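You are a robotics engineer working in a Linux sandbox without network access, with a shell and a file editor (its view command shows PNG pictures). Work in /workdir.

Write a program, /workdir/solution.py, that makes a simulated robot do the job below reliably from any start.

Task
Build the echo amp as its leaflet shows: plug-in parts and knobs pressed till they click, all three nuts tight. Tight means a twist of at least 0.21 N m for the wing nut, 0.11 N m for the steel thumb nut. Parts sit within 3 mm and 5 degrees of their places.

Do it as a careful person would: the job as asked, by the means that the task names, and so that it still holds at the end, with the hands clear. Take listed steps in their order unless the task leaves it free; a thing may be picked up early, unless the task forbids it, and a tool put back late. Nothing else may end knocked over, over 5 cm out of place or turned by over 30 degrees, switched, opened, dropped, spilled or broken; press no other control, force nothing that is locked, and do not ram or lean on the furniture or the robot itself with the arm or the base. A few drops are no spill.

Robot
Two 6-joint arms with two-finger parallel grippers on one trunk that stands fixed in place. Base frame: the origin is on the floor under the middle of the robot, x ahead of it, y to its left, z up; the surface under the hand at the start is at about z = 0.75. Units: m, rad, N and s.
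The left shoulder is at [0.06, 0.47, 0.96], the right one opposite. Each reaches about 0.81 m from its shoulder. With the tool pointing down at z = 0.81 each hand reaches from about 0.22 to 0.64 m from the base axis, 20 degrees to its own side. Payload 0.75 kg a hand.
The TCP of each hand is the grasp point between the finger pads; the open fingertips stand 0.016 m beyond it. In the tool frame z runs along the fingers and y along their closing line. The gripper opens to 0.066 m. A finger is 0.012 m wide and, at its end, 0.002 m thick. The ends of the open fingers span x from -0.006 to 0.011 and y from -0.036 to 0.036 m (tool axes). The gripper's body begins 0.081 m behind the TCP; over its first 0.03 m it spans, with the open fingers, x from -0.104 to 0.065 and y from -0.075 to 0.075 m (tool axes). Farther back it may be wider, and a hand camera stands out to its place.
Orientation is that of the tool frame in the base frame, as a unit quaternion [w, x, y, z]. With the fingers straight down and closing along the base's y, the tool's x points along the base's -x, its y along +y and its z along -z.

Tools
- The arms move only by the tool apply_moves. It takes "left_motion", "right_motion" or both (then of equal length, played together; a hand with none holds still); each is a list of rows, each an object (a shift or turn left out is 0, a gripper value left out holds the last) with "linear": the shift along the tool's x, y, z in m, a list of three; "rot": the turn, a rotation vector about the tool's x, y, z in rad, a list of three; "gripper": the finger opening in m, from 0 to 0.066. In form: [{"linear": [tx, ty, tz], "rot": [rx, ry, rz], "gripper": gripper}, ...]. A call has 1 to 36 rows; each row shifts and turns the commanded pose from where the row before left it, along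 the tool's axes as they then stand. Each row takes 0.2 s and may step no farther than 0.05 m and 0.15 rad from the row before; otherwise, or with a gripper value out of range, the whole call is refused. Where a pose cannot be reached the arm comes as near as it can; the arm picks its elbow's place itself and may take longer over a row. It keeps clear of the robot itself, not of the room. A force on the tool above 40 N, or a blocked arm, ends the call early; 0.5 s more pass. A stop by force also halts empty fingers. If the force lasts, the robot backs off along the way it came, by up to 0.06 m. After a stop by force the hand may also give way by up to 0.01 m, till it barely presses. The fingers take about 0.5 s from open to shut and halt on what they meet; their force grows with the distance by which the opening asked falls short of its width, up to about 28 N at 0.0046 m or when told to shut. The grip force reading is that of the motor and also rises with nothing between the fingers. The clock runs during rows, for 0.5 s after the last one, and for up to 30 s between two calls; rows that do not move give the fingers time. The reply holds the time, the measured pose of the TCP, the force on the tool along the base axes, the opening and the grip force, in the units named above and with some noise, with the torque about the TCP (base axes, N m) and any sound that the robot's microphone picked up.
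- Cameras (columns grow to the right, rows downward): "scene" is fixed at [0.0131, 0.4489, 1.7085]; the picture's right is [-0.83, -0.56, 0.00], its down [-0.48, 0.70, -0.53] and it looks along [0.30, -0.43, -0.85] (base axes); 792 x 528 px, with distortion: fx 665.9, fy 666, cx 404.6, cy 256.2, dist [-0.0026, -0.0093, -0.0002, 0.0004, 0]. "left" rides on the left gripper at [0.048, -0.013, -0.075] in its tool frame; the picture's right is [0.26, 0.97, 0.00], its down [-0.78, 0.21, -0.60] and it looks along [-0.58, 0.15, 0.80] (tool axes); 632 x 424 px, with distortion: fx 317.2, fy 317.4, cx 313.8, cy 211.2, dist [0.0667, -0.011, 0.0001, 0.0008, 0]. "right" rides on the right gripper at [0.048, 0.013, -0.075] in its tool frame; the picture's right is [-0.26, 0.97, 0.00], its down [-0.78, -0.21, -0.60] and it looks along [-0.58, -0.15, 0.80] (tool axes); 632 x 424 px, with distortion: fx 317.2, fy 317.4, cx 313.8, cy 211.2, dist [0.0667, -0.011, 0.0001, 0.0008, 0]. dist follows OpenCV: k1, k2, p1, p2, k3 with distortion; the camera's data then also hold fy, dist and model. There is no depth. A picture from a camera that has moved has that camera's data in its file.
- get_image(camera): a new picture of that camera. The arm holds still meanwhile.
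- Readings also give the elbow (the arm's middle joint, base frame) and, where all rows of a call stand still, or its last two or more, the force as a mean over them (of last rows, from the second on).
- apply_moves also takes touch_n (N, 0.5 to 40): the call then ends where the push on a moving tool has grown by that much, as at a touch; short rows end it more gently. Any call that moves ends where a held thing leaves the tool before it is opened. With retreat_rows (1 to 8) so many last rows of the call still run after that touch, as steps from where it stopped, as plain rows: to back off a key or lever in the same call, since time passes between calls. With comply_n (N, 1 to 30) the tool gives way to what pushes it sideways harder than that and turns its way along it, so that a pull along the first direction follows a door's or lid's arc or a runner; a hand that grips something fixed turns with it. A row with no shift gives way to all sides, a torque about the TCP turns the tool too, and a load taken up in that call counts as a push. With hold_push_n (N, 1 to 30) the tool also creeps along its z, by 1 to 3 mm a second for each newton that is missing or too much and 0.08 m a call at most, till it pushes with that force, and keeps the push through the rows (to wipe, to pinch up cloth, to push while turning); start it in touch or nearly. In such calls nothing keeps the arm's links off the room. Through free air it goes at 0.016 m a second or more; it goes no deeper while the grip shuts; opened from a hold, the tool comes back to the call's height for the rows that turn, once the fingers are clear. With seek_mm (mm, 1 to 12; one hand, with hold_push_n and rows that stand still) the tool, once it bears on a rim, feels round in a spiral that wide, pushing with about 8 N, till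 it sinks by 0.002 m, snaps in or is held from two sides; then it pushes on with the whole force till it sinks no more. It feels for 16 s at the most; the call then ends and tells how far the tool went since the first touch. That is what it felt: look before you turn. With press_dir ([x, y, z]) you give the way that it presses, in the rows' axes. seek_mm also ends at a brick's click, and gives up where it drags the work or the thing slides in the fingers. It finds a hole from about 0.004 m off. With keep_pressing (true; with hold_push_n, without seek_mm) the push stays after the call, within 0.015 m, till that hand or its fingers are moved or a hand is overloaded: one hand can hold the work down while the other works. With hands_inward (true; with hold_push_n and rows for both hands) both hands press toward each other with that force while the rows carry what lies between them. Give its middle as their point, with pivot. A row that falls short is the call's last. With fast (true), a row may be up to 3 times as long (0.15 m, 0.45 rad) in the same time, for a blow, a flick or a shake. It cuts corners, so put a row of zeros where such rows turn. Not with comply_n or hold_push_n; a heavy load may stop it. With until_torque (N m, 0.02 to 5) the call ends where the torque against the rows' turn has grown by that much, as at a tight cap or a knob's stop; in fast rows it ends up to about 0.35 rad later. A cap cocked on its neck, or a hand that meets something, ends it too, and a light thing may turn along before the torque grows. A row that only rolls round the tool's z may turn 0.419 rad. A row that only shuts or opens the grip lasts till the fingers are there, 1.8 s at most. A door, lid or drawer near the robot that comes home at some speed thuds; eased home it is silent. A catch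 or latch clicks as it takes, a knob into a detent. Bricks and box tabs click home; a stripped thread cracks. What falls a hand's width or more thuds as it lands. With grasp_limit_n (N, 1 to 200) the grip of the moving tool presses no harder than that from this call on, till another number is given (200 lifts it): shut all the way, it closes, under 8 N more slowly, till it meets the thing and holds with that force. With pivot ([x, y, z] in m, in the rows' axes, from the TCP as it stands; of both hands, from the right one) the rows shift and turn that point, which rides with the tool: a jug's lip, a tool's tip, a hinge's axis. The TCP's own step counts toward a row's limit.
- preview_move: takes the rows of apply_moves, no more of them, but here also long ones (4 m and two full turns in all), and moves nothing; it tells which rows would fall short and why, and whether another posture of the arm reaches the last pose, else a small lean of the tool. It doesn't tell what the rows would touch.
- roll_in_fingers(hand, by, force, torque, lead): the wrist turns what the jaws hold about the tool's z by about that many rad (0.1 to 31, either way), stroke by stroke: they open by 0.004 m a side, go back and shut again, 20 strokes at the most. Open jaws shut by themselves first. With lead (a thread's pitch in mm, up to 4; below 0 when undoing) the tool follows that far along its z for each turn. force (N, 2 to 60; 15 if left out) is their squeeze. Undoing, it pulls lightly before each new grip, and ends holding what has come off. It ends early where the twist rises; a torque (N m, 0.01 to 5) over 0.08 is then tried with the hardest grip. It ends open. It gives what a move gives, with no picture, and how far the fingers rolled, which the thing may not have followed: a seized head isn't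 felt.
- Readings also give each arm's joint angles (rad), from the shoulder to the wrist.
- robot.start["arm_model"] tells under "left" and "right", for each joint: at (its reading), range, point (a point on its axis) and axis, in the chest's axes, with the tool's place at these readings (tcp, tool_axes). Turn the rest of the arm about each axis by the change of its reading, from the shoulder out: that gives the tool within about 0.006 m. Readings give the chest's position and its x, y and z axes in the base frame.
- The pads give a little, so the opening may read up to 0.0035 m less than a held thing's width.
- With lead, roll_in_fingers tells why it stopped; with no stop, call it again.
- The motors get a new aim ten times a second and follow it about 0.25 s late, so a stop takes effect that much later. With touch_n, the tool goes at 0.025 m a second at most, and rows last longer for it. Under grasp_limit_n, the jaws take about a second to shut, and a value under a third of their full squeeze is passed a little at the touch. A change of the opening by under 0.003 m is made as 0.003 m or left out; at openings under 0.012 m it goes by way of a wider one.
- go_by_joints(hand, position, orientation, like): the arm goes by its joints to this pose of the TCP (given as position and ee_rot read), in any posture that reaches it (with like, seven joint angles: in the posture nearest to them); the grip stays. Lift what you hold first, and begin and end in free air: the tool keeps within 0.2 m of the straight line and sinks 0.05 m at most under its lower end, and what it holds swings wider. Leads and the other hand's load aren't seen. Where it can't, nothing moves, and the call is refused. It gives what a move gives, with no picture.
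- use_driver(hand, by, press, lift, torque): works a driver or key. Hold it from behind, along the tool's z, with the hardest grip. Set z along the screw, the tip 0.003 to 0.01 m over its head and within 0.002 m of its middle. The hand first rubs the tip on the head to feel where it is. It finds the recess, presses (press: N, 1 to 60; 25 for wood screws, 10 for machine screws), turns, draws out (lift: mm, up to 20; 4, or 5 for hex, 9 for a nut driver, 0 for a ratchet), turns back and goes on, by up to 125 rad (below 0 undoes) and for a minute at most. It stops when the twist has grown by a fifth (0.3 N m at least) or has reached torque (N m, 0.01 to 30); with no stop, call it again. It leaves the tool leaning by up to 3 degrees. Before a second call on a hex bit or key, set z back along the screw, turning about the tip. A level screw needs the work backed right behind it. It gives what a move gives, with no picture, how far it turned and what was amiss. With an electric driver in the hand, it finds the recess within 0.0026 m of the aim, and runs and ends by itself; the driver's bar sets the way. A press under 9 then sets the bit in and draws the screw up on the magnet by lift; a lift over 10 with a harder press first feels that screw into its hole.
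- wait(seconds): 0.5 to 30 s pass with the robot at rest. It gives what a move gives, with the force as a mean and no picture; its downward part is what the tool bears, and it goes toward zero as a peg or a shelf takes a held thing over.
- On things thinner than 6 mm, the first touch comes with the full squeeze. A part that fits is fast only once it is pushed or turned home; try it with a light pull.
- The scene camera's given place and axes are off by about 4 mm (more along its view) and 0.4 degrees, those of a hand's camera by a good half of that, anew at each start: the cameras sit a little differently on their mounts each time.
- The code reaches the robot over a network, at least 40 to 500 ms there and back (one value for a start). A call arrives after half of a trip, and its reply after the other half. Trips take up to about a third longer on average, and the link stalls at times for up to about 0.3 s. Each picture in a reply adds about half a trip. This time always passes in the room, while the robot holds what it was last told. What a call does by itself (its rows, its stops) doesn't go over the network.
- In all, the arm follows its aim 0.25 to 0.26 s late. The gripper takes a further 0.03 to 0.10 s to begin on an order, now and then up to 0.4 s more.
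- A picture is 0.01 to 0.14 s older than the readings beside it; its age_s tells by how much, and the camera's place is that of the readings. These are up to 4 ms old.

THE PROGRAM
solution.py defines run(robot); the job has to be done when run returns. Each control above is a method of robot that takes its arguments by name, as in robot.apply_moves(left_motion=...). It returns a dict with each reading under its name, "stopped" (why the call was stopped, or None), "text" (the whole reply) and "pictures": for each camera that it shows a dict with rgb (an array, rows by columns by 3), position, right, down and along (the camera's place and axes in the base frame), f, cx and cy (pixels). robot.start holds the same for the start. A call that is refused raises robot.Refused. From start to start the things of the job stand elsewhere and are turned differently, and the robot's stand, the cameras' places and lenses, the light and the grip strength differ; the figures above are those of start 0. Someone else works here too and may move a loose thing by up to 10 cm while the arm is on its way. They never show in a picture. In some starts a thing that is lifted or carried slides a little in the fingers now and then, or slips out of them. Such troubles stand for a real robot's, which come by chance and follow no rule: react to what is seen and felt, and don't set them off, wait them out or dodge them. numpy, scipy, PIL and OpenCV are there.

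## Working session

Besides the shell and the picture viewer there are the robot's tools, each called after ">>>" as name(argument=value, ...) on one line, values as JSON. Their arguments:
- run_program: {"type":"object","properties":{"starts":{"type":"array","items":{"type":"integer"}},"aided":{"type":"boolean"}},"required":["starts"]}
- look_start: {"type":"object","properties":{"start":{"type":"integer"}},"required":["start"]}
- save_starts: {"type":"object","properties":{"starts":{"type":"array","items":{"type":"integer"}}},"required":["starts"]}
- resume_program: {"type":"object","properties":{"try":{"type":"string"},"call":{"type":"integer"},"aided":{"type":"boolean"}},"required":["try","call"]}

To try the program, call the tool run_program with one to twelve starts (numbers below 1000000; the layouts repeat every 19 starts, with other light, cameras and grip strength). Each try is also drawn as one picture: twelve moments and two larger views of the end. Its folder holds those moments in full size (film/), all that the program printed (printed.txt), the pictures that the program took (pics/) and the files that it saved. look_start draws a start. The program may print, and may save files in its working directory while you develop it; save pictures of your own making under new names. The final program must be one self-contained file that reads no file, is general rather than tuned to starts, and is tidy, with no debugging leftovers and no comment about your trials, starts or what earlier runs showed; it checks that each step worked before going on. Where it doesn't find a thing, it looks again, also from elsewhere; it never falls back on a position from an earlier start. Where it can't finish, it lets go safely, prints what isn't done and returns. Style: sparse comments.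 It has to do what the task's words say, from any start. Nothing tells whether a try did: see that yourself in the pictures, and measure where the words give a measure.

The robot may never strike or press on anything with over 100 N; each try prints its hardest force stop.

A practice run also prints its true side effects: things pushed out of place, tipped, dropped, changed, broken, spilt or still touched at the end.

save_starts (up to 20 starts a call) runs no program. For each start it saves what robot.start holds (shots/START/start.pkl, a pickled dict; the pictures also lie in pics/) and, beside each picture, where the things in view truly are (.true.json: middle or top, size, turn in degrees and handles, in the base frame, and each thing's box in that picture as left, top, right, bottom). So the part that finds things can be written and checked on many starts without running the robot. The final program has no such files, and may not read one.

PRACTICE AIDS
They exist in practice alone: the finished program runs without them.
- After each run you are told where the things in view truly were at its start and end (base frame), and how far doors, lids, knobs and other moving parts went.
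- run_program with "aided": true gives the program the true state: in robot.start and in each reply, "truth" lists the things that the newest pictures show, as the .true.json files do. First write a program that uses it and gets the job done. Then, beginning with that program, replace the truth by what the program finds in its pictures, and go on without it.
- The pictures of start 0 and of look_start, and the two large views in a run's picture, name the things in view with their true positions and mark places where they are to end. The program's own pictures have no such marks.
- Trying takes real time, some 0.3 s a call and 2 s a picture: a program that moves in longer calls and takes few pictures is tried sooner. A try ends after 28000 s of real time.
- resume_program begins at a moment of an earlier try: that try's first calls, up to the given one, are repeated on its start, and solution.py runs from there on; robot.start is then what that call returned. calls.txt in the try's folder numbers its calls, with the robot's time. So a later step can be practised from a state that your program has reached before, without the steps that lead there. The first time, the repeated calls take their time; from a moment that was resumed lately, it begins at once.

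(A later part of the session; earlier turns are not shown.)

```bash
cd /workdir/dev; cat src/p1_geom.py src/p2_parts.py
```

```text
"""Builds the echo amp. Lengths are in mm, angles in rad, poses are 4 x 4 matrices."""
import itertools

import cv2
import numpy as np
from scipy.linalg import block_diag
from scipy.spatial import ConvexHull
from scipy.spatial.transform import Rotation

DEG = np.pi / 180
X, Y, Z = 0, 1, 2
UP = np.array([0.0, 0.0, 1.0])
TABLE_Z = 750.0
HANDS = ("left", "right")


class Failed(Exception):
    """A step did not work out."""


# ---------------------------------------------------------------- geometry

def norm(v):
    return np.sqrt((np.asarray(v, float) ** 2).sum(-1))


def unit(v):
    v = np.asarray(v, float)
    return v / np.maximum(norm(v), 1e-12)[..., None]


def wrap(angle, period=2 * np.pi):
    return (angle + period / 2) % period - period / 2


def turn(vector):
    return cv2.Rodrigues(np.asarray(vector, float))[0]


def turn_vector(R):
    return Rotation.from_matrix(R).as_rotvec()


def about(axis, angle):
    angle = np.asarray(angle, float)
    i, j = (axis + 1) % 3, (axis + 2) % 3
    R = np.zeros(angle.shape + (3, 3))
    R[..., axis, axis] = 1
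    R[..., i, i] = R[..., j, j] = np.cos(angle)
    R[..., j, i], R[..., i, j] = np.sin(angle), -np.sin(angle)
    return R


def skew(v):
    return np.array([[0, -v[2], v[1]], [v[2], 0, -v[0]], [-v[1], v[0], 0]])


def pose(p=(0, 0, 0), R=np.eye(3)):
    T = np.zeros(np.broadcast_shapes(np.shape(p)[:-1], np.shape(R)[:-2]) + (4, 4))
    T[..., :3, :3], T[..., :3, 3], T[..., 3, 3] = R, p, 1
    return T


def spin(angle):
    return pose(R=about(Z, angle))


def inverse(T):
    return pose(-T[:3, :3].T @ T[:3, 3], T[:3, :3].T)


def apply(T, points):
    return np.asarray(points, float) @ T[:3, :3].T + T[:3, 3]


def shifted(T, shift):
    return pose(T[..., :3, 3] + shift, T[..., :3, :3])


def raised(T, height):
    return shifted(T, height * UP)


def nudged(T, twist):
    """T shifted by twist[:3] and turned about its own origin by twist[3:], both in outer axes."""
    return pose(T[:3, 3] + twist[:3], turn(twist[3:]) @ T[:3, :3])


def twist_between(A, B):
    return np.r_[B[:3, 3] - A[:3, 3], turn_vector(B[:3, :3] @ A[:3, :3].T)]


def lever(origin, point):
    """Maps a twist about origin to the same twist about point."""
    A = np.eye(6)
    A[:3, 3:] = -skew(np.asarray(point) - origin)
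    return A


def spread(shift, angle):
    """Covariance of a twist from deviations in mm and degrees."""
    return np.diag(np.r_[np.ones(3) * shift, np.ones(3) * angle * DEG] ** 2)


def yaw_of(T):
    return np.arctan2(T[1, 0], T[0, 0])


def tilt_of(T):
    return np.arccos(np.clip(T[..., 2, 2], -1, 1))


class Shape:
    """A body made of convex solids, with sample points on its edges."""

    PLANES = 8

    def __init__(self, step):
        self.step = step
        self.solids, self.edges, self.drums = [], [], []

    def count(self, length):
        return max(1, int(round(length / self.step)))

    def line(self, a, b):
        a, b = np.array(a, float), np.array(b, float)
        n = self.count(norm(b - a))
        share = (np.arange(n)[:, None] + 0.7) / (n + 0.4)
        self.edges.append(np.c_[a + share * (b - a), np.tile(unit(b - a), (n, 1))])

    def circle(self, x, y, z, r):
        a = np.linspace(0, 2 * np.pi, max(10, self.count(2 * np.pi * r)), endpoint=False)
        c, s = np.cos(a), np.sin(a)
        self.edges.append(np.c_[x + r * c, y + r * s, z + 0 * a, -s, c, 0 * a])

    def add(self, planes, corners, colour, drum=(0, 0, 1e4, 0)):
        planes = np.array(planes, float)
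        planes = planes[np.arange(self.PLANES) % len(planes)]
        corners = np.array(corners, float)
        self.solids.append((planes, drum, colour, corners.min(0), corners.max(0)))

    def box(self, x, y, width, depth, z0, z1, colour, edges=True):
        low, high = (x - width / 2, y - depth / 2, z0), (x + width / 2, y + depth / 2, z1)
        planes = np.r_[np.c_[np.eye(3), high], -np.c_[np.eye(3), low]]
        corners = np.array(list(itertools.product(*zip(low, high))))
        self.add(planes, corners, colour)
        for i, bit in itertools.product(range(8), (1, 2, 4)):
            if edges and not i & bit and (z1 - z0 > 0.5 or i & 1):
                self.line(corners[i], corners[i | bit])

    def drum(self, x, y, r, z0, z1, colour, bore=0, rims=(0, 1), sides=True):
        corners = [(x - r, y - r, z0), (x + r, y + r, z1)]
        self.add([(0, 0, 1, z1), (0, 0, -1, -z0)], corners, colour, (x, y, r, bore))
        for end in rims:
            self.circle(x, y, (z0, z1)[end], r)
        if bore:
            self.circle(x, y, z1, bore)
        if sides:
            n = self.count(z1 - z0)
            self.drums += [(x, y, z0 + (k + 0.7) / (n + 0.4) * (z1 - z0), r) for k in range(n)]

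    def spot(self, x, y, r, z, colour):
        self.drum(x, y, r, z, z + 0.02, colour, rims=(1,), sides=False)

    def frame(self, x, y, width, depth, wall, z0, z1, colour):
        for s in (-1, 1):
            self.box(x + s * (width - wall) / 2, y, wall, depth, z0, z1, colour, False)
            self.box(x, y + s * (depth - wall) / 2, width, wall, z0, z1, colour, False)
        for inset, z in itertools.product((0, wall), (z0, z1)):
            ring = [(x + i * (width / 2 - inset), y + j * (depth / 2 - inset), z)
                    for i, j in ((-1, -1), (1, -1), (1, 1), (-1, 1))]
            for k in range(4):
                self.line(ring[k - 1], ring[k])
                if z == z0 and not inset:
                    self.line(ring[k], (*ring[k][:2], z1))

    def wedge(self, corners, colour):
        planes = np.unique(ConvexHull(corners).equations.round(6), axis=0)
        self.add(planes * (1, 1, 1, -1), corners, colour)

    def done(self):
        planes, drums, colours, low, high = (np.array(a, float) for a in zip(*self.solids))
        self.planes, self.tubes, self.colours, self.lows, self.highs = planes, drums, colours, low, high
        self.centres, self.radii = (low + high) / 2, norm(high - low) / 2
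        self.low, self.high = low.min(0), high.max(0)
        self.middle, self.radius = (self.low + self.high) / 2, norm(self.high - self.low) / 2
        self.edges = np.vstack(self.edges) if self.edges else np.zeros((0, 6))
        self.drums = np.array(self.drums, float).reshape(-1, 4)
        return self

    def outline(self, eye):
        """Edge points and their tangents, with the drums' silhouettes as seen from eye."""
        rows = [self.edges]
        to_eye = eye[:2] - self.drums[:, :2]
        bearing = np.arctan2(to_eye[:, 1], to_eye[:, 0])
        half = np.arccos(np.minimum(self.drums[:, 3] / np.maximum(norm(to_eye), 1e-6), 1))
        for a in (bearing - half, bearing + half):
            points = self.drums[:, :3] + self.drums[:, 3:] * np.c_[np.cos(a), np.sin(a), 0 * a]
            rows.append(np.c_[points, np.tile(UP, (len(a), 1))])
        rows = np.vstack(rows)
        return rows[:, :3], rows[:, 3:]

    def cast(self, eye, rays):
        """First hits of unit rays: which rays, how far, on which solid, with which normal."""
        offset = self.centres - eye
        along = rays @ offset.T
        i, j = np.nonzero((offset ** 2).sum(1) - along ** 2 < self.radii ** 2)
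        d, planes, rows = rays[i], self.planes[j], np.arange(len(i))
        rate = np.einsum("pkc,pc->pk", planes[..., :3], d) + 1e-12
        t = (self.planes[..., 3] - self.planes[..., :3] @ eye)[j] / rate
        entries = np.where(rate < 0, t, -np.inf)
        first = entries.argmax(1)
        enter, leave = entries[rows, first], np.where(rate > 0, t, np.inf).min(1)
        normal = planes[rows, first, :3]
        start, flat = eye[:2] - self.tubes[j, :2], d[:, :2]
        a, b = (flat ** 2).sum(1) + 1e-12, (start * flat).sum(1)
        base = b * b - a * (start ** 2).sum(1)
        outer, inner = (np.sqrt(np.maximum(base + a * self.tubes[j, k] ** 2, 0)) for k in (2, 3))
        on_side = (-b - outer) / a > enter
        enter, leave = np.maximum(enter, (-b - outer) / a), np.minimum(leave, (-b + outer) / a)
        in_bore = np.abs(enter * a + b) < inner
        enter = np.where(in_bore, (-b + inner) / a, enter)
        radial = unit(np.c_[start + enter[:, None] * flat, 0 * a])
        normal = np.where(in_bore[:, None], -radial, np.where(on_side[:, None], radial, normal))
        hit = np.nonzero((enter < leave) & (enter > 0))[0]
        hit = hit[np.lexsort((enter[hit], i[hit]))]
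        hit = hit[np.diff(i[hit], prepend=-1) > 0]
        return i[hit], enter[hit], j[hit], normal[hit]


# ---------------------------------------------------------------- the kit

# Colours are red, green, blue and the finish: 1 mirrors its surroundings, -1 is rounded and shows no creases.
BENCH = (215, 202, 172, 0)
BLACK = (45, 44, 44, 0)
SLATE = (70, 70, 74, 0)
WHITE = (235, 230, 222, 0)
STEEL = (175, 175, 172, 1)
PLATE = (150, 155, 160, 1)
SILVER = (190, 192, 190, 1)
BORE = (75, 70, 55, 0)
BRASS = (190, 140, 45, 0)
COPPER = (190, 95, 35, -1)
GREEN = (50, 125, 70, 0)
POT = (55, 125, 92, 0)
BLUE = (60, 110, 210, 0)
NAVY = (52, 66, 125, 0)
RED = (205, 60, 52, 0)
BROWN = (185, 125, 60, 0)
ORANGE = (250, 160, 60, 0)
YELLOW = (225, 200, 50, 0)

POST = (-62, 30)
STUDS = [(-88, -16), (88, -16)]
SHAFTS = [(x, -46) for x in (-57, -19, 19, 57)]
SOCKETS = {"sink": (2, 18, 44.6, 18.6, BLACK), "relay": (41, 14, 19.6, 23.5, BLACK),
           "blue": (-12, -10, 11.5, 30.5, BLUE), "red": (14, -10, 11.5, 30.5, RED),
           "fuse": (39, -10, 23.6, 9.7, WHITE)}
CAP_SOCKETS = [(-40, 13), (-40, -11)]


def chassis_shape():
    s = Shape(3.0)
    s.box(0, 0, 207, 138.6, 6.6, 7, PLATE)
    s.frame(0, 0, 200, 132, 2.4, 7, 13.1, PLATE)
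    s.step = 1.5
    for i, j in itertools.product((-1, 0, 1), (-1, 1)):
        s.drum(34 + 53 * i, 30 + 22 * j, 4, 7, 17.1, WHITE)
    for i in (-1, 1):
        s.drum(34 + 53 * i, 8, 1.85, 17.1, 21.5, WHITE, rims=())
        s.drum(71 * i, -40, 1.85, 30, 34, WHITE, rims=())
    for i in (-1, 0, 1):
        s.box(71 * i, -46, 7.9, 23.9, 7, 30, WHITE)
    for x, y in STUDS:
        s.drum(x, y, 3.8, 7, 59.6, BRASS)
        s.drum(x, y, 2.45, 59.6, 72, STEEL, rims=())
    s.drum(*POST, 8.05, 7, 25, BLACK, rims=(0,))
    s.drum(*POST, 4.5, 25, 31, BLACK, rims=(), sides=False)
    s.drum(*POST, 2.85, 31, 53, STEEL, rims=())
    return s.done()


def main_shape():
    s = Shape(2.0)
    s.box(0, 0, 116, 55.8, 0, 1.6, GREEN)
    for i in (-1, 1):
        s.spot(53 * i, -22, 2.2, 1.6, SILVER)
    for x, y in CAP_SOCKETS:
        s.drum(x, y, 10.55, 1.6, 6.25, BLACK, bore=8.25)
    for x, y, width, depth, colour in SOCKETS.values():
        s.frame(x, y, width, depth, 1.95, 1.6, 6.25, colour)
    return s.done()


def tone_shape():
    s = Shape(2.0)
    s.box(0, 0, 152, 26, 0, 1.6, BROWN)
    for i in (-1, 1):
        s.spot(71 * i, 6, 2.25, 1.6, SILVER)
    for x, _ in SHAFTS:
        s.box(x, 0, 13.5, 13.5, 1.6, 11.4, POT)
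        s.drum(x, 0, 3, 11.4, 45, STEEL)
    s.box(0, 9.4, 14, 5, 1.6, 7.6, WHITE)
    return s.done()


def hood_shape():
    s = Shape(4.0)
    s.box(0, 0, 205, 137.2, 0, 54, NAVY)
    s.step = 1.5
    for x, y in SHAFTS:
        s.spot(x, y, 4.7, 54, (12, 12, 14, 1))
    for x, y in STUDS:
        s.spot(x, y, 3.55, 54, (12, 12, 14, 1))
    for i in (-1, 1):
        s.drum(42 * i, 6, 4.6, 54, 76, STEEL, rims=(0,))
    s.box(0, 6, 84, 9.2, 79.5, 88.5, STEEL, False)
    return s.done()


def ring_shape():
    s = Shape(2.0)
    s.drum(0, 0, 28, 7, 18, YELLOW)
    s.drum(0, 0, 27.9, 7.1, 21, COPPER, rims=(), sides=False)
    s.drum(0, 0, 27.1, 2.6, 24.2, COPPER, rims=(1,), sides=False)
    s.drum(0, 0, 21, 0, 26, COPPER, rims=(), sides=False)
    return s.done()


def disc_shape():
    s = Shape(1.5)
    s.drum(0, 0, 23, 0, 2, STEEL, rims=(1,), sides=False)
    s.drum(0, 0, 8, 2, 8.7, STEEL)
    s.spot(0, 0, 3.45, 8.7, BORE)
    return s.done()


def wing_shape():
    s = Shape(1.2)
    s.drum(0, 0, 6.5, 0, 9, STEEL)
    s.spot(0, 0, 3.2, 9, BORE)
    for i in (-1, 1):
        s.box(11 * i, 0, 10, 2.4, 3, 13, STEEL)
    return s.done()


def nut_shape():
    s = Shape(1.2)
    s.drum(0, 0, 6.95, 0, 10, STEEL)
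    s.spot(0, 0, 2.8, 10, BORE)
    return s.done()


def knob_shape():
    s = Shape(1.2)
    s.drum(0, 0, 9.5, 0, 14.8, BLACK)
    s.drum(0, 0, 8.6, 14.8, 16, BLACK, rims=(), sides=False)
    s.spot(0, 0, 7.55, 16, SILVER)
    return s.done()


def cap_shape():
    s = Shape(1.2)
    s.drum(0, 0, 7.85, 0.4, 25.7, NAVY)
    s.drum(0, 0, 6.9, 0, 25.95, NAVY, rims=(), sides=False)
    s.spot(0, 0, 6.2, 26, SILVER)
    return s.done()


def relay_shape():
    s = Shape(1.2)
    s.box(0, 0, 15, 18.8, 0, 16.8, ORANGE)
    return s.done()


def fuse_shape():
    s = Shape(1.2)
    s.box(0, 0, 18.8, 4.8, 0, 17, YELLOW)
    for i in (-1, 1):
        s.box(5 * i, 0, 3.2, 1.7, 17, 17.05, SILVER)
    return s.done()


def sink_shape():
    s = Shape(2.0)
    s.box(0, 0, 40, 3, 0, 32, STEEL)
    for x in np.linspace(-19.4, 19.4, 9):
        s.box(x, 0, 1.2, 14, 0, 32, STEEL)
    return s.done()


def module_shape(colour, chip):
    s = Shape(1.2)
    s.box(0, 0, 7, 26, 0, 9, BLACK)
    s.box(0, 0, 1.6, 26, 9, 31, colour)
    s.box(0, 0, 5.2, 12, 15, 25.5, chip)
    return s.done()


def rack_shape():
    s = Shape(3.0)
    s.box(0, 0, 44, 140, 0, 4, SLATE)
    for i in (-1, 0, 1):
        s.frame(0, 45 * i, 36, 16, 3, 4, 8, SLATE)
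    return s.done()


def leaflet_shape():
    s = Shape(10.0)
    levels = [[(0.215 * z + back, y, z) for back in (0, 2) for y in (-210, 210)] for z in np.linspace(2, 296, 8)]
    for low, high in zip(levels, levels[1:]):
        s.wedge(low + high, WHITE)
    for a, b in ((levels[0][0], levels[0][1]), (levels[-1][0], levels[-1][1]),
                 (levels[0][0], levels[-1][0]), (levels[0][1], levels[-1][1])):
        s.line(a, b)
    return s.done()


# A finger's cross sections from its tip back: z, x from and to, and its inner and outer face.
FINGER = [(16, -1.3, 7.5, 0, 2), (-15, -12.5, 15, 3, 15.1), (-45, -26, 29, 3, 27), (-78, -26, 29, 0, 30)]


def finger_shape(side, margin):
    s = Shape(1.5)
    rings = [[(x, side * u, z + margin) for x in (x0 - margin, x1 + margin) for u in (inner, outer + margin)]
             for z, x0, x1, inner, outer in FINGER]
    for near, far in zip(rings, rings[1:]):
        s.wedge(near + far, BLACK)
    for k in (0, 3):
        s.line(rings[0][k], rings[1][k])
    s.line(rings[0][0], rings[0][2])
    return s.done()


PINCH = np.array([3.0, 0.0, 11.0])
DOWN = np.diag([-1.0, 1.0, -1.0])
LEANS = (0, 8, -8, 16, -16, 24, -24, 32, -32)
LYING_LEANS = (90, -90, 78, -78, 66, -66, 42)


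class Kind:
    """A sort of part. Each pinch is a point, the heading of the closing line and the width there."""

    def __init__(self, name, shape, turns=1, pinches=(), lies=False, weight=0.0, ahead=3.0):
        self.name, self.shape, self.weight, self.lies = name, shape, weight, lies
        self.turns = spin(np.arange(turns) * 2 * np.pi / turns)
        self.rests = [np.eye(4)] + ([pose((0, 0, shape.high[Y]), about(X, np.pi / 2))] if lies else [])
        grips = []
        for k, (point, heading, width) in enumerate(pinches):
            for flip in (0, 180)[:2 if turns % 2 else 1]:
                for lean in LEANS + (LYING_LEANS if lies and not k else ()):
                    R = about(Z, (heading + flip - 90) * DEG) @ DOWN @ about(Y, lean * DEG)
                    T = pose(point - R @ (ahead, 0, PINCH[Z]), R)
                    if abs(lean) > 35:
                        side = -np.sign(R[Y, Z])
                        sunk = -shape.high[Y] + 0.8 - (side * apply(T, [(-2, 0, 16), (8, 0, 16)])[:, Y]).min()
                        T = shifted(T, (0, side * max(sunk, 0), 0))
                    grips.append((T, width))
        self.grips = np.array([T for T, _ in grips])
        self.widths = np.array([width for _, width in grips])


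CHASSIS = Kind("chassis", chassis_shape(), 1, [((0, -46, 22), 0, 8), ((0, -46, 22), 90, 24)])
RING = Kind("ring transformer", ring_shape(), 24, [((0, 0, 13), 0, 56)], weight=2.0)
DISC = Kind("clamp disc", disc_shape(), 24, [((0, 0, 7.8), 0, 16)])
WING = Kind("wing nut", wing_shape(), 2, [((0, 0, 8), 90, 13)], ahead=1.0)
TONE = Kind("tone board", tone_shape(), 1, [((x, 0, 8), 90, 13.5) for x in (-19, 19)])
MAIN = Kind("main board", main_shape(), 1, [((0, 0, 2.5), 90, 56)])
CAP = Kind("capacitor", cap_shape(), 24, [((0, 0, 17), 0, 16)], lies=True)
RELAY = Kind("relay", relay_shape(), 2, [((0, 0, 12), 0, 15), ((0, 0, 12), 90, 19)])
FUSE = Kind("fuse", fuse_shape(), 2, [((0, 0, 12), 0, 19), ((0, 0, 12), 90, 5)], lies=True)
SINK = Kind("heat sink", sink_shape(), 2, [((0, 0, 21), 0, 40), ((0, 0, 24), 90, 14)], lies=True)
BLUE_MODULE = Kind("blue module", module_shape(BLUE, BLACK), 2, [((0, 0, 22), 0, 5), ((0, 0, 24), 90, 24)])
RED_MODULE = Kind("red module", module_shape(RED, SILVER), 2, [((0, 0, 22), 0, 5), ((0, 0, 24), 90, 24)])
HOOD = Kind("hood", hood_shape(), 1, [((0, 6, 83), 90, 9)], weight=2.5)
NUT = Kind("thumb nut", nut_shape(), 24, [((0, 0, 6.5), 0, 14)], ahead=1.0)
KNOB = Kind("knob", knob_shape(), 24, [((0, 0, 9), 0, 19)])
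RACK = Kind("rack", rack_shape(), 2)
LEAFLET = Kind("leaflet", leaflet_shape())
```

```bash
cd /workdir/dev; cat src/p3_vision.py src/p4_filter.py
```

```text
# ---------------------------------------------------------------- seeing

# Stresses differences of hue over those of brightness, which shadows make too.
HUES = np.float32(np.eye(3) - 0.67 * np.outer(unit(BENCH[:3]), unit(BENCH[:3])))


class Lens:
    def __init__(self, picture):
        self.focal = np.array([picture["f"], picture.get("fy", picture["f"])], float)
        self.centre = np.array([picture["cx"], picture["cy"]], float)
        self.dist = np.array(picture.get("dist", np.zeros(5)), float)
        self.size = np.array(picture["rgb"].shape[1::-1])

    def bend(self, n):
        k1, k2, p1, p2, k3 = self.dist
        x, y = n[..., 0], n[..., 1]
        r2 = np.minimum(x * x + y * y, 3.0)
        gain = 1 + r2 * (k1 + r2 * (k2 + r2 * k3))
        return np.stack([x * gain + 2 * p1 * x * y + p2 * (r2 + 2 * x * x),
                         y * gain + 2 * p2 * x * y + p1 * (r2 + 2 * y * y)], -1)

    def project(self, points):
        return self.bend(points[..., :2] / np.maximum(points[..., 2:], 1.0)) * self.focal + self.centre

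    def rays(self, pixels):
        target = (np.asarray(pixels, float) - self.centre) / self.focal
        n = target
        for _ in range(4):
            n = n + target - self.bend(n)
        return unit(np.concatenate([n, np.ones_like(n[..., :1])], -1))

    def inside(self, pixels, margin=2):
        return ((pixels > margin) & (pixels < self.size - 1 - margin)).all(-1)


def sample(image, pixels):
    pixels = np.asarray(pixels, np.float32)
    return cv2.remap(image, pixels[..., 0], pixels[..., 1], cv2.INTER_LINEAR, borderMode=cv2.BORDER_CONSTANT)


class Fit:
    """A pose found in a picture, with what the picture alone tells about it."""

    def __init__(self, T, info=None, pull=None, share=0.0, count=0):
        self.T, self.share, self.count = T, share, count
        self.info = np.zeros((6, 6)) if info is None else info
        self.pull = np.zeros(6) if pull is None else pull


class View:
    """A picture, the pose of its camera and the bodies (shape, pose) of the hand that took it."""

    def __init__(self, picture, camera, own=()):
        self.lens, self.camera, self.own = Lens(picture), camera, list(own)
        self.image = np.asarray(picture["rgb"], np.float32)
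        self.slopes = [cv2.Scharr(self.image, -1, dx, 1 - dx, scale=1 / 32) for dx in (1, 0)]

    def project(self, points):
        return self.lens.project(apply(inverse(self.camera), points))

    def rays(self, pixels):
        return self.lens.rays(pixels) @ self.camera[:3, :3].T

    def on_level(self, pixels, z):
        rays, eye = self.rays(pixels), self.camera[:3, 3]
        return eye + rays * (z - eye[2]) / np.minimum(rays[..., 2:], -1e-3)

    def shows(self, point, radius=0.0):
        local = apply(inverse(self.camera), point)
        return local[Z] > 20 and self.lens.inside(self.lens.project(local), -radius * self.lens.focal[0] / local[Z])

    def hand_bodies(self):
        return [(shape, self.camera @ T) for shape, T in self.own]

    def render(self, rays, bodies):
        """Along each ray: the distance, the index of the body (-1 for the table) and its colour."""
        eye = self.camera[:3, 3]
        depth, index = np.full(len(rays), 1e5), np.full(len(rays), -1)
        colour = np.tile(np.array(BENCH, float), (len(rays), 1))
        for k, (shape, T) in enumerate(bodies):
            offset = apply(T, shape.middle) - eye
            near = np.nonzero(offset @ offset - (rays @ offset) ** 2 < shape.radius ** 2)[0]
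            if len(near):
                i, t, solid, normal = shape.cast(apply(inverse(T), eye), rays[near] @ T[:3, :3])
                front = t < depth[near[i]]
                i = near[i[front]]
                depth[i], index[i], colour[i] = t[front], k, shape.colours[solid[front]]
                colour[i, :3] *= np.where(colour[i, 3] < 0, 0.9, 0.76 + 0.24 * normal[front] @ T[2, :3])[:, None]
        return depth, index, colour

    def normals(self, points, tangents):
        pixels = self.project(points)
        step = self.project(points + 0.1 * tangents) - pixels
        return pixels, unit(step[:, ::-1] * (1, -1)), 10 * norm(step)

    def edges(self, shape, T, others, most=700):
        """The shape's visible edge points with the step in colour that is expected across them."""
        eye = self.camera[:3, 3]
        local, tangents = shape.outline(apply(inverse(T), eye))
        points = apply(T, local)
        pixels, normals, scale = self.normals(points, tangents @ T[:3, :3].T)
        lot = np.arange(len(points)) * 0.6180339887 % 1
        ahead = (points - eye) @ self.camera[:3, 2] > 20
        keep = np.nonzero(ahead & self.lens.inside(pixels) & (lot < scale * shape.step / 2.5))[0]
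        bodies = [(shape, T)] + list(others) + self.hand_bodies()
        depth = self.render(unit(points[keep] - eye), bodies)[0]
        keep = keep[depth > norm(points[keep] - eye) - 0.6]
        keep = keep[np.argsort(lot[keep])[:most]]
        sides = pixels[keep] + normals[keep] * np.array([1.0, -1.0])[:, None, None]
        depth, index, colour = self.render(self.rays(sides.reshape(-1, 2)), bodies)
        depth, index, colour = depth.reshape(2, -1), index.reshape(2, -1), colour.reshape(2, -1, 4)
        step = colour[0, :, :3] - colour[1, :, :3]
        shiny = (colour[..., 3].max(0) > 0) | ((index > len(others)).any(0) & (norm(step) < 110))
        hidden = ((index > 0) & (depth < norm(points[keep] - eye) - 2)).any(0)
        good = (norm(step) > 8) & ~hidden
        sure = np.where(shiny | (norm(step) < 45), 0, norm(step) / (norm(step @ HUES) ** 2 + 1))[:, None] * (step @ HUES)
        self.kept = keep[good]
        return local[keep[good]], tangents[keep[good]], sure[good]

    def response(self, pixels, normals, sure):
        """Strength of the expected edge at pixels (edges by places by 2)."""
        slope = sum(sample(s, pixels) * n[:, None, None] for s, n in zip(self.slopes, normals.T.astype(np.float32)))
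        hues = slope @ HUES
        size, hue_size = (np.sqrt(np.einsum("npc,npc->np", s, s)) for s in (slope, hues))
        signed = np.einsum("npc,nc->np", hues, sure.astype(np.float32))
        return np.where(sure.any(1)[:, None], np.maximum(1.4 * signed - 0.4 * hue_size * norm(sure)[:, None], 0), size)

    def best_shift(self, pixels, normals, sure, reach):
        """The shift in the picture, within reach pixels, under which the edges match best."""
        pick = np.arange(0, len(pixels), max(1, len(pixels) // 110))
        pixels, normals, sure = pixels[pick], normals[pick], sure[pick]
        steps = np.arange(-reach, reach + 0.1, 1.5 if reach < 25 else 2.0)
        shifts = np.stack(np.meshgrid(steps, steps), -1).reshape(-1, 2)
        shifts = shifts[norm(shifts) <= reach]
        spots = pixels[:, None] + shifts
        strength = self.response(spots, normals, sure)
        across = self.response(spots, normals[:, ::-1] * (1, -1), 0 * sure)
        strength = np.maximum(strength - 0.6 * across, 0)
        score = (strength / (strength + 8)).mean(0) * (1 - 0.1 * (norm(shifts) / reach) ** 2)
        return shifts[score.argmax()], score.max()

    def jacobian(self, points, origin):
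        """How pixels move under a twist about origin."""
        local = apply(inverse(self.camera), points)
        n = local[:, :2] / local[:, 2:]
        axes = self.camera[:3, :3].T
        scale = self.lens.focal * (1 + 2 * self.lens.dist[0] * (n ** 2).sum(1, keepdims=True)) / local[:, 2:]
        by_shift = (axes[:2] - n[..., None] * axes[2]) * scale[..., None]
        return np.concatenate([by_shift, np.cross((points - origin)[:, None], by_shift)], 2)

    def track(self, shape, prior, cov, others=(), reach=0, start=None):
        """Fits the shape's edges to the picture; cov is the covariance of a twist away from prior."""
        T = prior if start is None else start
        stiffness = np.linalg.inv(cov + spread(0.01, 0.005))
        fit = Fit(T)
        for radius in ([0] if reach else []) + [4.0, 2.5, 1.6]:
            if radius != 1.6:
                local, tangents, sure = self.edges(shape, T, others, 700 if radius == 2.5 else 300)
            if len(local) < 8:
                return Fit(T)
            points = apply(T, local)
            pixels, normals, _ = self.normals(points, tangents @ T[:3, :3].T)
            J = self.jacobian(points, T[:3, 3])
            away = twist_between(prior, T)
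            if not radius:
                shift, _ = self.best_shift(pixels, normals, sure, reach)
                J = J.reshape(-1, 6) / np.sqrt(len(local))
                want = np.tile(shift, len(local)) / np.sqrt(len(local))
                T = nudged(T, np.linalg.solve(J.T @ J + stiffness, J.T @ want - stiffness @ away))
                continue
            J = np.einsum("nc,ncj->nj", normals, J)
            offsets = np.arange(-radius - 0.5, radius + 0.6, 0.5)
            strength = self.response(pixels[:, None] + offsets[:, None] * normals[:, None], normals, sure)
            left, mid, right = strength[:, :-2], strength[:, 1:-1], strength[:, 2:]
            peaks = np.where((mid >= left) & (mid > right), mid / (mid + 8), 0)
            places = offsets[1:-1] + 0.25 * (right - left) / np.maximum(2 * mid - left - right, 1e-3)
            twist, rows = np.zeros(6), np.arange(len(local))
            for width in np.linspace(radius, 0.35 * radius, 5):
                miss = places - (J @ twist)[:, None]
                merit = peaks ** 2 / (1 + (miss / width) ** 2) ** 2
                best = merit.argmax(1)
                weight, found = 2 * merit[rows, best], np.where(peaks[rows, best] > 0, places[rows, best], 0)
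                info, pull = J.T @ (J * weight[:, None]), J.T @ (weight * found)
                twist = np.linalg.solve(info + stiffness, pull - stiffness @ away)
            T = nudged(T, twist)
            matched = (np.abs(found - J @ twist) < 1.0) & (peaks[rows, best] > 0.3)
            share = np.average(matched, weights=np.where(sure.any(1), 1, 0.4))
            fit = Fit(T, info, pull - info @ twist, share, int(matched.sum()))
            fit.debug = (self.kept, pixels + normals * found[:, None], normals, weight, matched)
        return fit


# ---------------------------------------------------------------- knowing where things are

class Filter:
    """One Kalman filter over the errors of the arms and the poses of all things."""

    def __init__(self):
        self.cov, self.frames = np.zeros((0, 0)), []

    def add(self, frame, cov):
        first = len(self.cov)
        self.cov = block_diag(self.cov, cov)
        self.frames.append(frame)
        return slice(first, len(self.cov))

    def doubt(self, H):
        return H @ self.cov @ H.T

    def update(self, H, info, pull):
        """Takes in a measurement of H @ state, given as information matrix and vector."""
        cross = self.cov @ H.T
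        gain = cross @ np.linalg.inv(np.eye(len(H)) + info @ H @ cross)
        self.cov = self.cov - gain @ info @ cross.T
        self.cov = (self.cov + self.cov.T) / 2
        step = gain @ pull
        for frame in self.frames:
            frame.correct(step[frame.slot])

    def remap(self, slot, rows, noise):
        """The state in slot becomes rows @ state, plus noise."""
        F = np.eye(len(self.cov))
        F[slot] = rows
        self.cov = F @ self.cov @ F.T
        self.cov[slot, slot] += noise


class Frame:
    """A pose that rides on a parent frame, or stands in the room."""

    def __init__(self, kalman, parent, local, cov):
        self.kalman, self.parent, self.local = kalman, parent, local
        self.slot = kalman.add(self, cov)

    @property
    def T(self):
        return self.parent.T @ self.local if self.parent else self.local

    @property
    def place(self):
        return self.T[:3, 3]

    def axes(self):
        return np.kron(np.eye(2), self.parent.T[:3, :3] if self.parent else np.eye(3))

    def jacobian(self):
        J = np.zeros((6, len(self.kalman.cov)))
        if self.parent:
            J = lever(self.parent.place, self.place) @ self.parent.jacobian()
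        J[:, self.slot] += self.axes()
        return J

    def against(self, other, point=None):
        """How the state moves this frame as seen from the other: a twist about point, in room axes."""
        point = self.place if point is None else point
        J = lever(self.place, point) @ self.jacobian()
        return J - lever(other.place, point) @ other.jacobian() if other else J

    def correct(self, step):
        self.local = nudged(self.local, step)

    def attach(self, parent):
        rows, T = self.against(parent), self.T
        self.parent, self.local = parent, inverse(parent.T) @ T if parent else T
        self.kalman.remap(self.slot, self.axes().T @ rows, 0)

    def reset(self, parent, local, cov):
        self.parent, self.local = parent, local
        self.kalman.remap(self.slot, 0, cov)

    def loosen(self, cov):
        """Adds doubt, given in room axes."""
        self.kalman.cov[self.slot, self.slot] += self.axes().T @ cov @ self.axes()
```

```bash
cd /workdir/dev; cat src/p5_arm.py src/p6_room.py
```

```text
# ---------------------------------------------------------------- the arms

UPPER_ARM = np.array([59.55, 0.0, 300.0])
FOREARM, HAND_LENGTH = 300.0, 199.7
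LOWEST = np.array([-3.0, -1.7, 0.0, -3.0, 0.25, -3.0])
HIGHEST = np.array([3.0, 1.2, 3.05, 3.0, 2.17, 3.0])
STRETCH = norm(UPPER_ARM) + FOREARM
WOBBLE = spread(0.25, 0.06)
HOP = 12.0
SWAY = 0.02
# A joint trails its aim by the sag, and by the friction band against its motion.
SAG = np.array([0, -18, -8, 0, 0, 0]) * 1e-3
BAND = np.array([2.5, 14, 9, 5, 5, 4]) * 1e-3
STIFFNESS = np.array([43, 265, 106, 10.4, 37, 10.4]) * 1e3


def chain(q):
    """Tool poses from the shoulder for joint angles (..., 6), with the joints' points and axes."""
    waist = about(Z, q[..., 0])
    fore = waist @ about(Y, q[..., 1] + q[..., 2])
    rolled = fore @ about(Z, q[..., 3])
    hand = rolled @ about(Y, q[..., 4]) @ about(Z, q[..., 5])
    elbow = waist @ about(Y, q[..., 1]) @ UPPER_ARM
    wrist = elbow + FOREARM * fore[..., Z]
    points = np.stack([0 * elbow, 0 * elbow, elbow, wrist, wrist, wrist], -2)
    axes = np.stack([waist[..., Z], waist[..., Y], waist[..., Y], fore[..., Z], rolled[..., Y], hand[..., Z]], -2)
    return pose(wrist + HAND_LENGTH * hand[..., Z], hand), points, axes


def joints_for(T):
    """Joint angles for tool poses from the shoulder, and the reach to spare (below 0: out of reach)."""
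    wrist = T[..., :3, 3] - HAND_LENGTH * T[..., :3, Z]
    upper, bend = norm(UPPER_ARM), np.arctan2(UPPER_ARM[X], UPPER_ARM[Z])
    elbow = np.arccos(np.clip((norm(wrist) ** 2 - upper ** 2 - FOREARM ** 2) / (2 * upper * FOREARM), -1, 1))
    waist = np.arctan2(wrist[..., Y], wrist[..., X])
    shoulder = np.arctan2(norm(wrist[..., :2]), wrist[..., Z]) - bend
    shoulder = shoulder - np.arctan2(FOREARM * np.sin(elbow), upper + FOREARM * np.cos(elbow))
    M = np.swapaxes(about(Z, waist) @ about(Y, shoulder + elbow + bend), -1, -2) @ T[..., :3, :3]
    q = np.stack([waist, shoulder, elbow + bend, np.arctan2(M[..., 1, 2], M[..., 0, 2]),
                  np.arccos(np.clip(M[..., 2, 2], -1, 1)), np.arctan2(M[..., 2, 1], -M[..., 2, 0])], -1)
    return q, np.minimum(STRETCH - norm(wrist), 200 * np.minimum(q - LOWEST, HIGHEST - q).min(-1))


def trail(motion):
    return SAG + BAND * np.tanh(motion / 0.006)


def camera_pose(picture):
    u, _, vt = np.linalg.svd(np.array([picture[k] for k in ("right", "down", "along")], float).T)
    return pose(1000 * np.array(picture["position"], float), u @ vt)


class Arm(Frame):
    """An arm as the frame of its tool. Its state: joint offsets, joint sag and what those leave unexplained."""

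    def __init__(self, robot, kalman, name):
        self.robot, self.kalman, self.name, self.parent = robot, kalman, name, None
        start = robot.start
        model, chest = start["arm_model"][name], 1000 * np.array(start["chest position"])
        self.shoulder = 1000 * np.array(model["point"][1]) + chest.round()
        self.signs = np.array([-1, 1, 1, -1, 1, -1]) if name == "left" else np.ones(6)
        self.state = np.zeros(18)
        sag = np.array([0, 0.08, 0.2, 0.5, 0.5, 0]) * DEG
        self.slot = kalman.add(self, block_diag(np.eye(6) * (1.5 * DEG) ** 2, np.diag(sag ** 2), WOBBLE))
        self.held, self.width, self.load, self.opening, self.heard, self.parked = None, 0.0, 0.0, 66.0, "", False
        self.read, self.q, self.lead, self.offset = None, None, np.zeros(6), np.zeros(6)
        self.take_in(start)
        self.read = pose(1000 * np.array(model["tcp"]) + chest.round(), Rotation.from_matrix(
            np.array(model["tool_axes"]).T).as_matrix())
        self.mount = inverse(self.read) @ camera_pose(start["pictures"][name])
        self.aim = self.exact_joints()
        self.camera = Frame(kalman, self, self.mount, spread(2.5, 0.25))
        self.refresh()

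    def take_in(self, reply):
        w, x, y, z = reply[f"{self.name}_ee_rot"]
        self.reply = reply
        self.q = np.array(reply[f"{self.name}_joint angles"])[[0, 1, 3, 4, 5, 6]] * self.signs
        self.gap = 1000 * reply[f"{self.name}_finger_gap"]
        self.force = np.array(reply[f"{self.name}_contact_force"])
        self.moved_to(pose(1000 * np.array(reply[f"{self.name}_position"]), Rotation.from_quat([x, y, z, w]).as_matrix()))

    def moved_to(self, read):
        if self.read is not None:
            step = twist_between(self.read, read)
            self.forget(norm(step[:3]) / 150 + norm(step[3:]) / 1.5)
        self.read = read
        self.refresh()

    def forget(self, amount):
        kept, last = np.exp(-amount), slice(self.slot.stop - 6, self.slot.stop)
        self.state[12:] *= kept
        self.kalman.cov[last] *= kept
        self.kalman.cov[:, last] *= kept
        self.kalman.cov[last, last] += (1 - kept ** 2) * WOBBLE

    def torques(self, q):
        T, points, axes = chain(q)
        masses = [(points[2], 9, 2), (points[3], 6, 3), (apply(T, (-20, 0, -85)), 6, 6), (T[:3, 3], self.load, 6)]
        return sum(weight / 1000 * (axes * np.cross(at - points, -UP)).sum(1) * (np.arange(6) < carriers)
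                   for at, weight, carriers in masses)

    def bend(self, q):
        return self.state[:6] + self.state[6:12] * self.torques(q)

    def twists(self, q):
        T, points, axes = chain(q)
        return np.c_[np.cross(axes, T[:3, 3] - points), axes].T

    def refresh(self):
        unread = inverse(chain(self.q)[0]) @ shifted(self.read, -self.shoulder)
        self.local = nudged(shifted(chain(self.q + self.bend(self.q))[0] @ unread, self.shoulder), self.state[12:])

    def jacobian(self):
        J, twists = np.zeros((6, len(self.kalman.cov))), self.twists(self.q + self.bend(self.q))
        J[:, self.slot] = np.c_[twists, twists * self.torques(self.q), np.eye(6)]
        return J

    def correct(self, step):
        self.state += step
        self.refresh()

    def exact_joints(self):
        """The joint readings, made finer by the pose reading."""
        weight = np.r_[np.full(3, 1 / 0.04), np.full(3, 1 / 6e-4)]
        J = self.twists(self.q) * weight[:, None]
        miss = twist_between(shifted(chain(self.q)[0], self.shoulder), self.read) * weight
        return self.q + np.linalg.solve(J.T @ J + np.eye(6) / 3e-4 ** 2, J.T @ miss)

    def spare_reach(self, T):
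        return joints_for(shifted(T, -self.shoulder))[1]

    def joints(self, T):
        """The joint readings at which the tool truly has this pose."""
        q = joints_for(shifted(nudged(T, -self.state[12:]), -self.shoulder))[0]
        return q - self.bend(q)

    def call(self, control, **arguments):
        reply = getattr(self.robot, control)(**arguments)
        self.take_in(reply)
        self.heard += "".join(line for line in reply["text"].splitlines() if line.startswith("heard"))
        if "out of reach" in reply["text"]:
            reply = dict(reply, stopped="out of reach")
        if reply["stopped"]:
            self.aim = self.exact_joints()
            if self.held and "left the tool" in reply["stopped"]:
                raise Failed(f"the {self.held.name} slipped out")
        return reply

    def follow(self, path, opening=None, **options):
        """Plays joint aims as rows, one after another. Returns the last reply."""
        aims = [self.aim]
        for q in path:
            fine = chain(np.linspace(aims[-1], q, 21))[0]
            shift, swing = norm(np.diff(fine[:, :3, 3], axis=0)), norm(np.diff(fine[:, :3, :3], axis=0)).max(1)
            count = int(max(20 * shift.max() / 46, 20 * swing.max() / 0.12, np.abs(q - aims[-1]).max() / 0.14)) + 1
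            aims += list(np.linspace(aims[-1], q, count + 1)[1:])
        poses = chain(np.array(aims))[0]
        steps = [inverse(a) @ b for a, b in zip(poses, poses[1:])]
        self.opening = self.opening if opening is None else opening
        rows = [{"linear": (s[:3, 3] / 1000).tolist(), "rot": turn_vector(s[:3, :3]).tolist(),
                 "gripper": float(self.opening) / 1000} for s in steps]
        for first in range(0, len(rows), 36):
            self.aim = aims[min(first + 36, len(rows))]
            reply = self.call("apply_moves", **{f"{self.name}_motion": rows[first:first + 36]}, **options)
            if reply["stopped"]:
                break
        return reply

    def grip(self, opening, **options):
        return self.follow([self.aim], opening, **options)

    def line(self, A, B, pace=25.0):
        """Joint angles along a straight way from one true pose to another."""
        step = twist_between(A, B)
        count = int(max(norm(step[:3]) / pace, norm(step[3:]) / 0.1)) + 1
        return [self.joints(nudged(A, step * (k + 1) / count)) for k in range(count)]

    def go(self, q):
        """One smooth move of the joints to these aims."""
        T = shifted(chain(q)[0], self.shoulder)
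        x, y, z, w = Rotation.from_matrix(T[:3, :3]).as_quat()
        before, self.aim = self.aim, q
        try:
            return self.call("go_by_joints", hand=self.name, position=(T[:3, 3] / 1000).tolist(),
                             orientation=[w, x, y, z], like=np.insert(q * self.signs, 2, 0).tolist())
        except self.robot.Refused:
            self.aim = before
            return self.follow([q, q])

    def reach(self, T):
        q = self.joints(T)
        return self.go(q + self.lead + trail(q - self.exact_joints()))

    def land(self, T, learn=0.5):
        """Comes down to T from a hop in which all joints move. They trail alike each time, so it learns."""
        q = self.joints(T)
        J = (lever(T[:3, 3], apply(T, PINCH)) @ self.twists(q))[:3]
        sway = np.r_[1, -np.linalg.solve(J[:, 1:4], J[:, 0]), 0, 2.5]
        size = self.held.shape.radius if self.held else 1
        up = self.joints(raised(T, HOP)) + SWAY * sway * min(1, 3.2 / np.abs(sway).max(), 80 / size)
        self.go(up + self.lead + trail(up - q))
        self.offset = self.lead + trail(q - up)
        self.go(q + self.offset)
        self.lead = self.lead + learn * np.clip(q - self.exact_joints(), -0.006, 0.006)

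    def sink(self, depth):
        """Goes on straight down after a landing."""
        q = self.aim - self.offset
        return self.go(joints_for(raised(chain(q)[0], -depth))[0] + self.offset)

    def lean_on(self, force, point):
        """Leads the joints so that the tool, where it stands, bears on this point with this force."""
        wrench = np.r_[force, np.cross(point - self.place, force)]
        return self.twists(self.q).T @ wrench / STIFFNESS

    def rise(self, height):
        start, short = self.T, 0.0
        for _ in range(int(height / 40) + 4):
            if self.place[Z] > start[Z, 3] + height - 3:
                return
            part = min(height, self.place[Z] - start[Z, 3] + 40)
            self.reach(raised(start, part + short))
            short = np.clip(short + start[Z, 3] + part - self.place[Z], 0, 15)

    def roll_lag(self):
        return (self.aim - self.exact_joints())[5]

    def picture(self):
        picture = self.robot.get_image(camera=self.name)["pictures"][self.name]
        self.moved_to(camera_pose(picture) @ inverse(self.mount))
        return picture


# ---------------------------------------------------------------- room to move

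def skin(near, far, pace):
    """Points on the sides of a frustum between two rectangles (z, x from, x to, y from, y to)."""
    points = []
    for z, x0, x1, y0, y1 in np.linspace(near, far, int(abs(far[0] - near[0]) / pace) + 2):
        points += [(x, y, z) for x in np.linspace(x0, x1, int((x1 - x0) / pace) + 2) for y in (y0, y1)]
        points += [(x, y, z) for y in np.linspace(y0, y1, int((y1 - y0) / pace) + 2)[1:-1] for x in (x0, x1)]
    return np.array(points)


def block(x0, x1, y0, y1, z0, z1, pace=11):
    axes = [np.linspace(a, b, int((b - a) / pace) + 2) for a, b in ((x0, x1), (y0, y1))]
    return np.r_[[(x, y, z1) for x in axes[0] for y in axes[1]], skin((z0, x0, x1, y0, y1), (z1, x0, x1, y0, y1), 22)]


TIP_POINTS = skin((16, -3, 9, 0, 2.3), (-15, -13, 16, 0, 15.5), 3.5)
SHANK_POINTS = np.r_[skin(FINGER[1], FINGER[2], 7), skin(FINGER[2], FINGER[3], 12)]
BODY_POINTS = np.r_[block(-20, 32, -75, 75, -110, -78), block(40, 66, -27, 27, -95, -68),
                    block(-104, -60, -22, 22, -135, -88), block(-40, 40, -40, 40, -230, -110, 40)]
TRUNK = ((120, -600, 600), (155, -600, -340), (155, 340, 600))
TIGHT, EASY, WIDE = (1, 3, 7), (4, 8, 14), (14, 14, 22)


class Room:
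    """A height map of the table and what stands on it, also grown sideways by some margins."""

    CORNER, SIZE = np.array([100, -900]), (850, 1700)

    def __init__(self, ground, bodies):
        self.maps = {0: ground.copy()}
        for x, y0, y1 in TRUNK:
            self.stamp(self.maps[0], np.array([(0, y0, 1100), (x, y0, 1100), (x, y1, 1100), (0, y1, 1100)]))
        for shape, T in bodies:
            for low, high, tube in zip(shape.lows, shape.highs, shape.tubes):
                corners = np.array(list(itertools.product(*zip(low, high))))
                if tube[2] < 1e3:
                    rim = tube[:2] + tube[2] * about(Z, np.arange(12) * np.pi / 6)[:, :2, X]
                    corners = np.array([(*p, z) for p in rim for z in (low[Z], high[Z])])
                self.stamp(self.maps[0], apply(T, corners))
        grown = self.maps[0]
        for margin in range(1, max(WIDE) + 1):
            grown = cv2.dilate(grown, cv2.getStructuringElement(cv2.MORPH_CROSS if margin % 2 == 0 else cv2.MORPH_RECT, (3, 3)))
            if margin in TIGHT + EASY + WIDE:
                self.maps[margin] = grown

    @classmethod
    def stamp(cls, heights, points):
        cells = np.clip((points[:, :2] - cls.CORNER).round().astype(np.int32), 0, np.array(cls.SIZE) - 1)
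        low, high = cells.min(0), cells.max(0) + 1
        mask = np.zeros(high - low, np.uint8)
        cv2.fillConvexPoly(mask, cv2.convexHull(np.ascontiguousarray((cells - low)[:, ::-1])), 1)
        patch = heights[low[0]:high[0], low[1]:high[1]]
        np.maximum(patch, mask * np.float32(points[:, Z].max()), out=patch)

    @classmethod
    def cells(cls, points):
        return tuple(np.clip((points[..., k] - cls.CORNER[k] + 0.5).astype(np.int32), 0, cls.SIZE[k] - 1) for k in (X, Y))

    def above(self, poses, points, margin):
        """For each pose, how far the lowest of its points stays above the map."""
        poses = poses.astype(np.float32)
        placed = points.astype(np.float32) @ np.swapaxes(poses[:, :3, :3], 1, 2) + poses[:, None, :3, 3]
        return (placed[..., Z] - self.maps[margin][self.cells(placed)]).min(1)

    def clearance(self, poses, opening, margins):
        """For each tool pose, how far the hand could still sink."""
        least = self.above(poses, BODY_POINTS, margins[2]) - margins[2]
        for side in (-1, 1):
            fingers = shifted(poses, side * np.reshape(opening, (-1, 1)) / 2 * poses[:, :3, Y])
            for points, margin, spare in ((TIP_POINTS, margins[0], -1.5), (SHANK_POINTS, margins[1], margins[1])):
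                least = np.minimum(least, self.above(fingers, points * (1, side, 1), margin) - spare)
        return least

    def free_radius(self, points):
        """How far these points are from the nearest thing or table edge."""
        radii = cv2.distanceTransform((self.maps[0] == TABLE_Z).astype(np.uint8), cv2.DIST_L2, 3)
        return radii[self.cells(points)]

    def opening(self, T, width):
        """The widest handy opening round a thing of this width."""
        for slack, margins in ((9, EASY), (7, EASY), (5, EASY), (5, TIGHT), (4, TIGHT)):
            if self.clearance(T[None], opening_for(width, slack), margins)[0] >= 0:
                return opening_for(width, slack)
        return opening_for(width, 3)


def opening_for(width, slack):
    return np.minimum(66.0, width + 2 * slack)


def grasp_costs(room, arm, poses, widths, lean_cost):
    """How awkward each tool pose is for this arm; infinite where it is out of reach or room."""
    shape, poses = poses.shape[:-2], poses.reshape(-1, 4, 4)
    widths, lean = np.broadcast_to(widths, shape).ravel(), np.pi - tilt_of(poses)
    cost = np.full(len(poses), np.inf)
    left = np.nonzero((lean < 56 * DEG) & (np.abs(poses[:, Z, Y]) < 0.15))[0]
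    spare = np.minimum(arm.spare_reach(poses[left]), arm.spare_reach(raised(poses[left], 40)) + 2)
    left, spare = left[spare > 14], spare[spare > 14]
    cost[left] = lean_cost * (lean[left] / (16 * DEG)) ** 2 + 2 * np.maximum(1 - spare / 50, 0) ** 2
    for slack, margins, fine in ((7, EASY, 1.0), (4, EASY, 2.0), (3, TIGHT, np.inf)):
        if len(left):
            left = left[room.clearance(poses[left], opening_for(widths[left], slack), margins) < 0]
            cost[left] += fine
    return cost.reshape(shape)


def hoisted(arm, T, height, drawn_in):
    """T lifted to a height and drawn toward the shoulder as far as the reach asks, or farther."""
    T = raised(T, max(height - T[Z, 3], 0))
    wrist = apply(T, (0, 0, -HAND_LENGTH)) - arm.shoulder
    most = np.sqrt(max((STRETCH - 15) ** 2 - wrist[Z] ** 2, 1)) - drawn_in
    return shifted(T, -np.r_[unit(wrist[:2]), 0] * max(norm(wrist[:2]) - most, 0))


def route(room, arm, goal, opening, cargo):
    """Joint angles that lead to the goal over everything; cargo holds points of what the hand carries."""
    start, best = arm.T, (-np.inf, None)
    for height, drawn_in in itertools.product((0, 850, 890, 930, 980, 1040), (0, 120)):
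        A, B = hoisted(arm, start, height, drawn_in), hoisted(arm, goal, height, drawn_in)
        if min(arm.spare_reach(A), arm.spare_reach(B)) < -10:
            continue
        a, b = arm.joints(A), arm.joints(B)
        path = arm.line(start, A) + list(np.linspace(a, b, int(np.abs(b - a).max() / 0.04) + 2)) + arm.line(B, goal)
        poses = shifted(chain(np.array(path) + arm.bend(a))[0], arm.shoulder)
        away = np.minimum(*(np.maximum(norm((poses - end)[:, :2, 3]), 100 * norm((poses - end)[:, :3, :3]).max(1))
                            for end in (start, goal)))
        spare = np.inf
        for chosen, margins, rise in ((away > 20, WIDE, 22), ((away > 6) & (away <= 20), EASY, 8)):
            if chosen.any():
                spare = min(spare, room.clearance(poses[chosen], opening, margins).min() - rise)
                if len(cargo):
                    spare = min(spare, room.above(poses[chosen], cargo, margins[1]).min() - rise)
        if spare > best[0]:
            best = spare, (arm.line(start, A, 40) if A is not start else []) + [a, b] + arm.line(B, goal, 40)
        if spare > 0:
            break
    if best[0] < -15:
        raise Failed("no free way for the arm")
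    return best[1]
```

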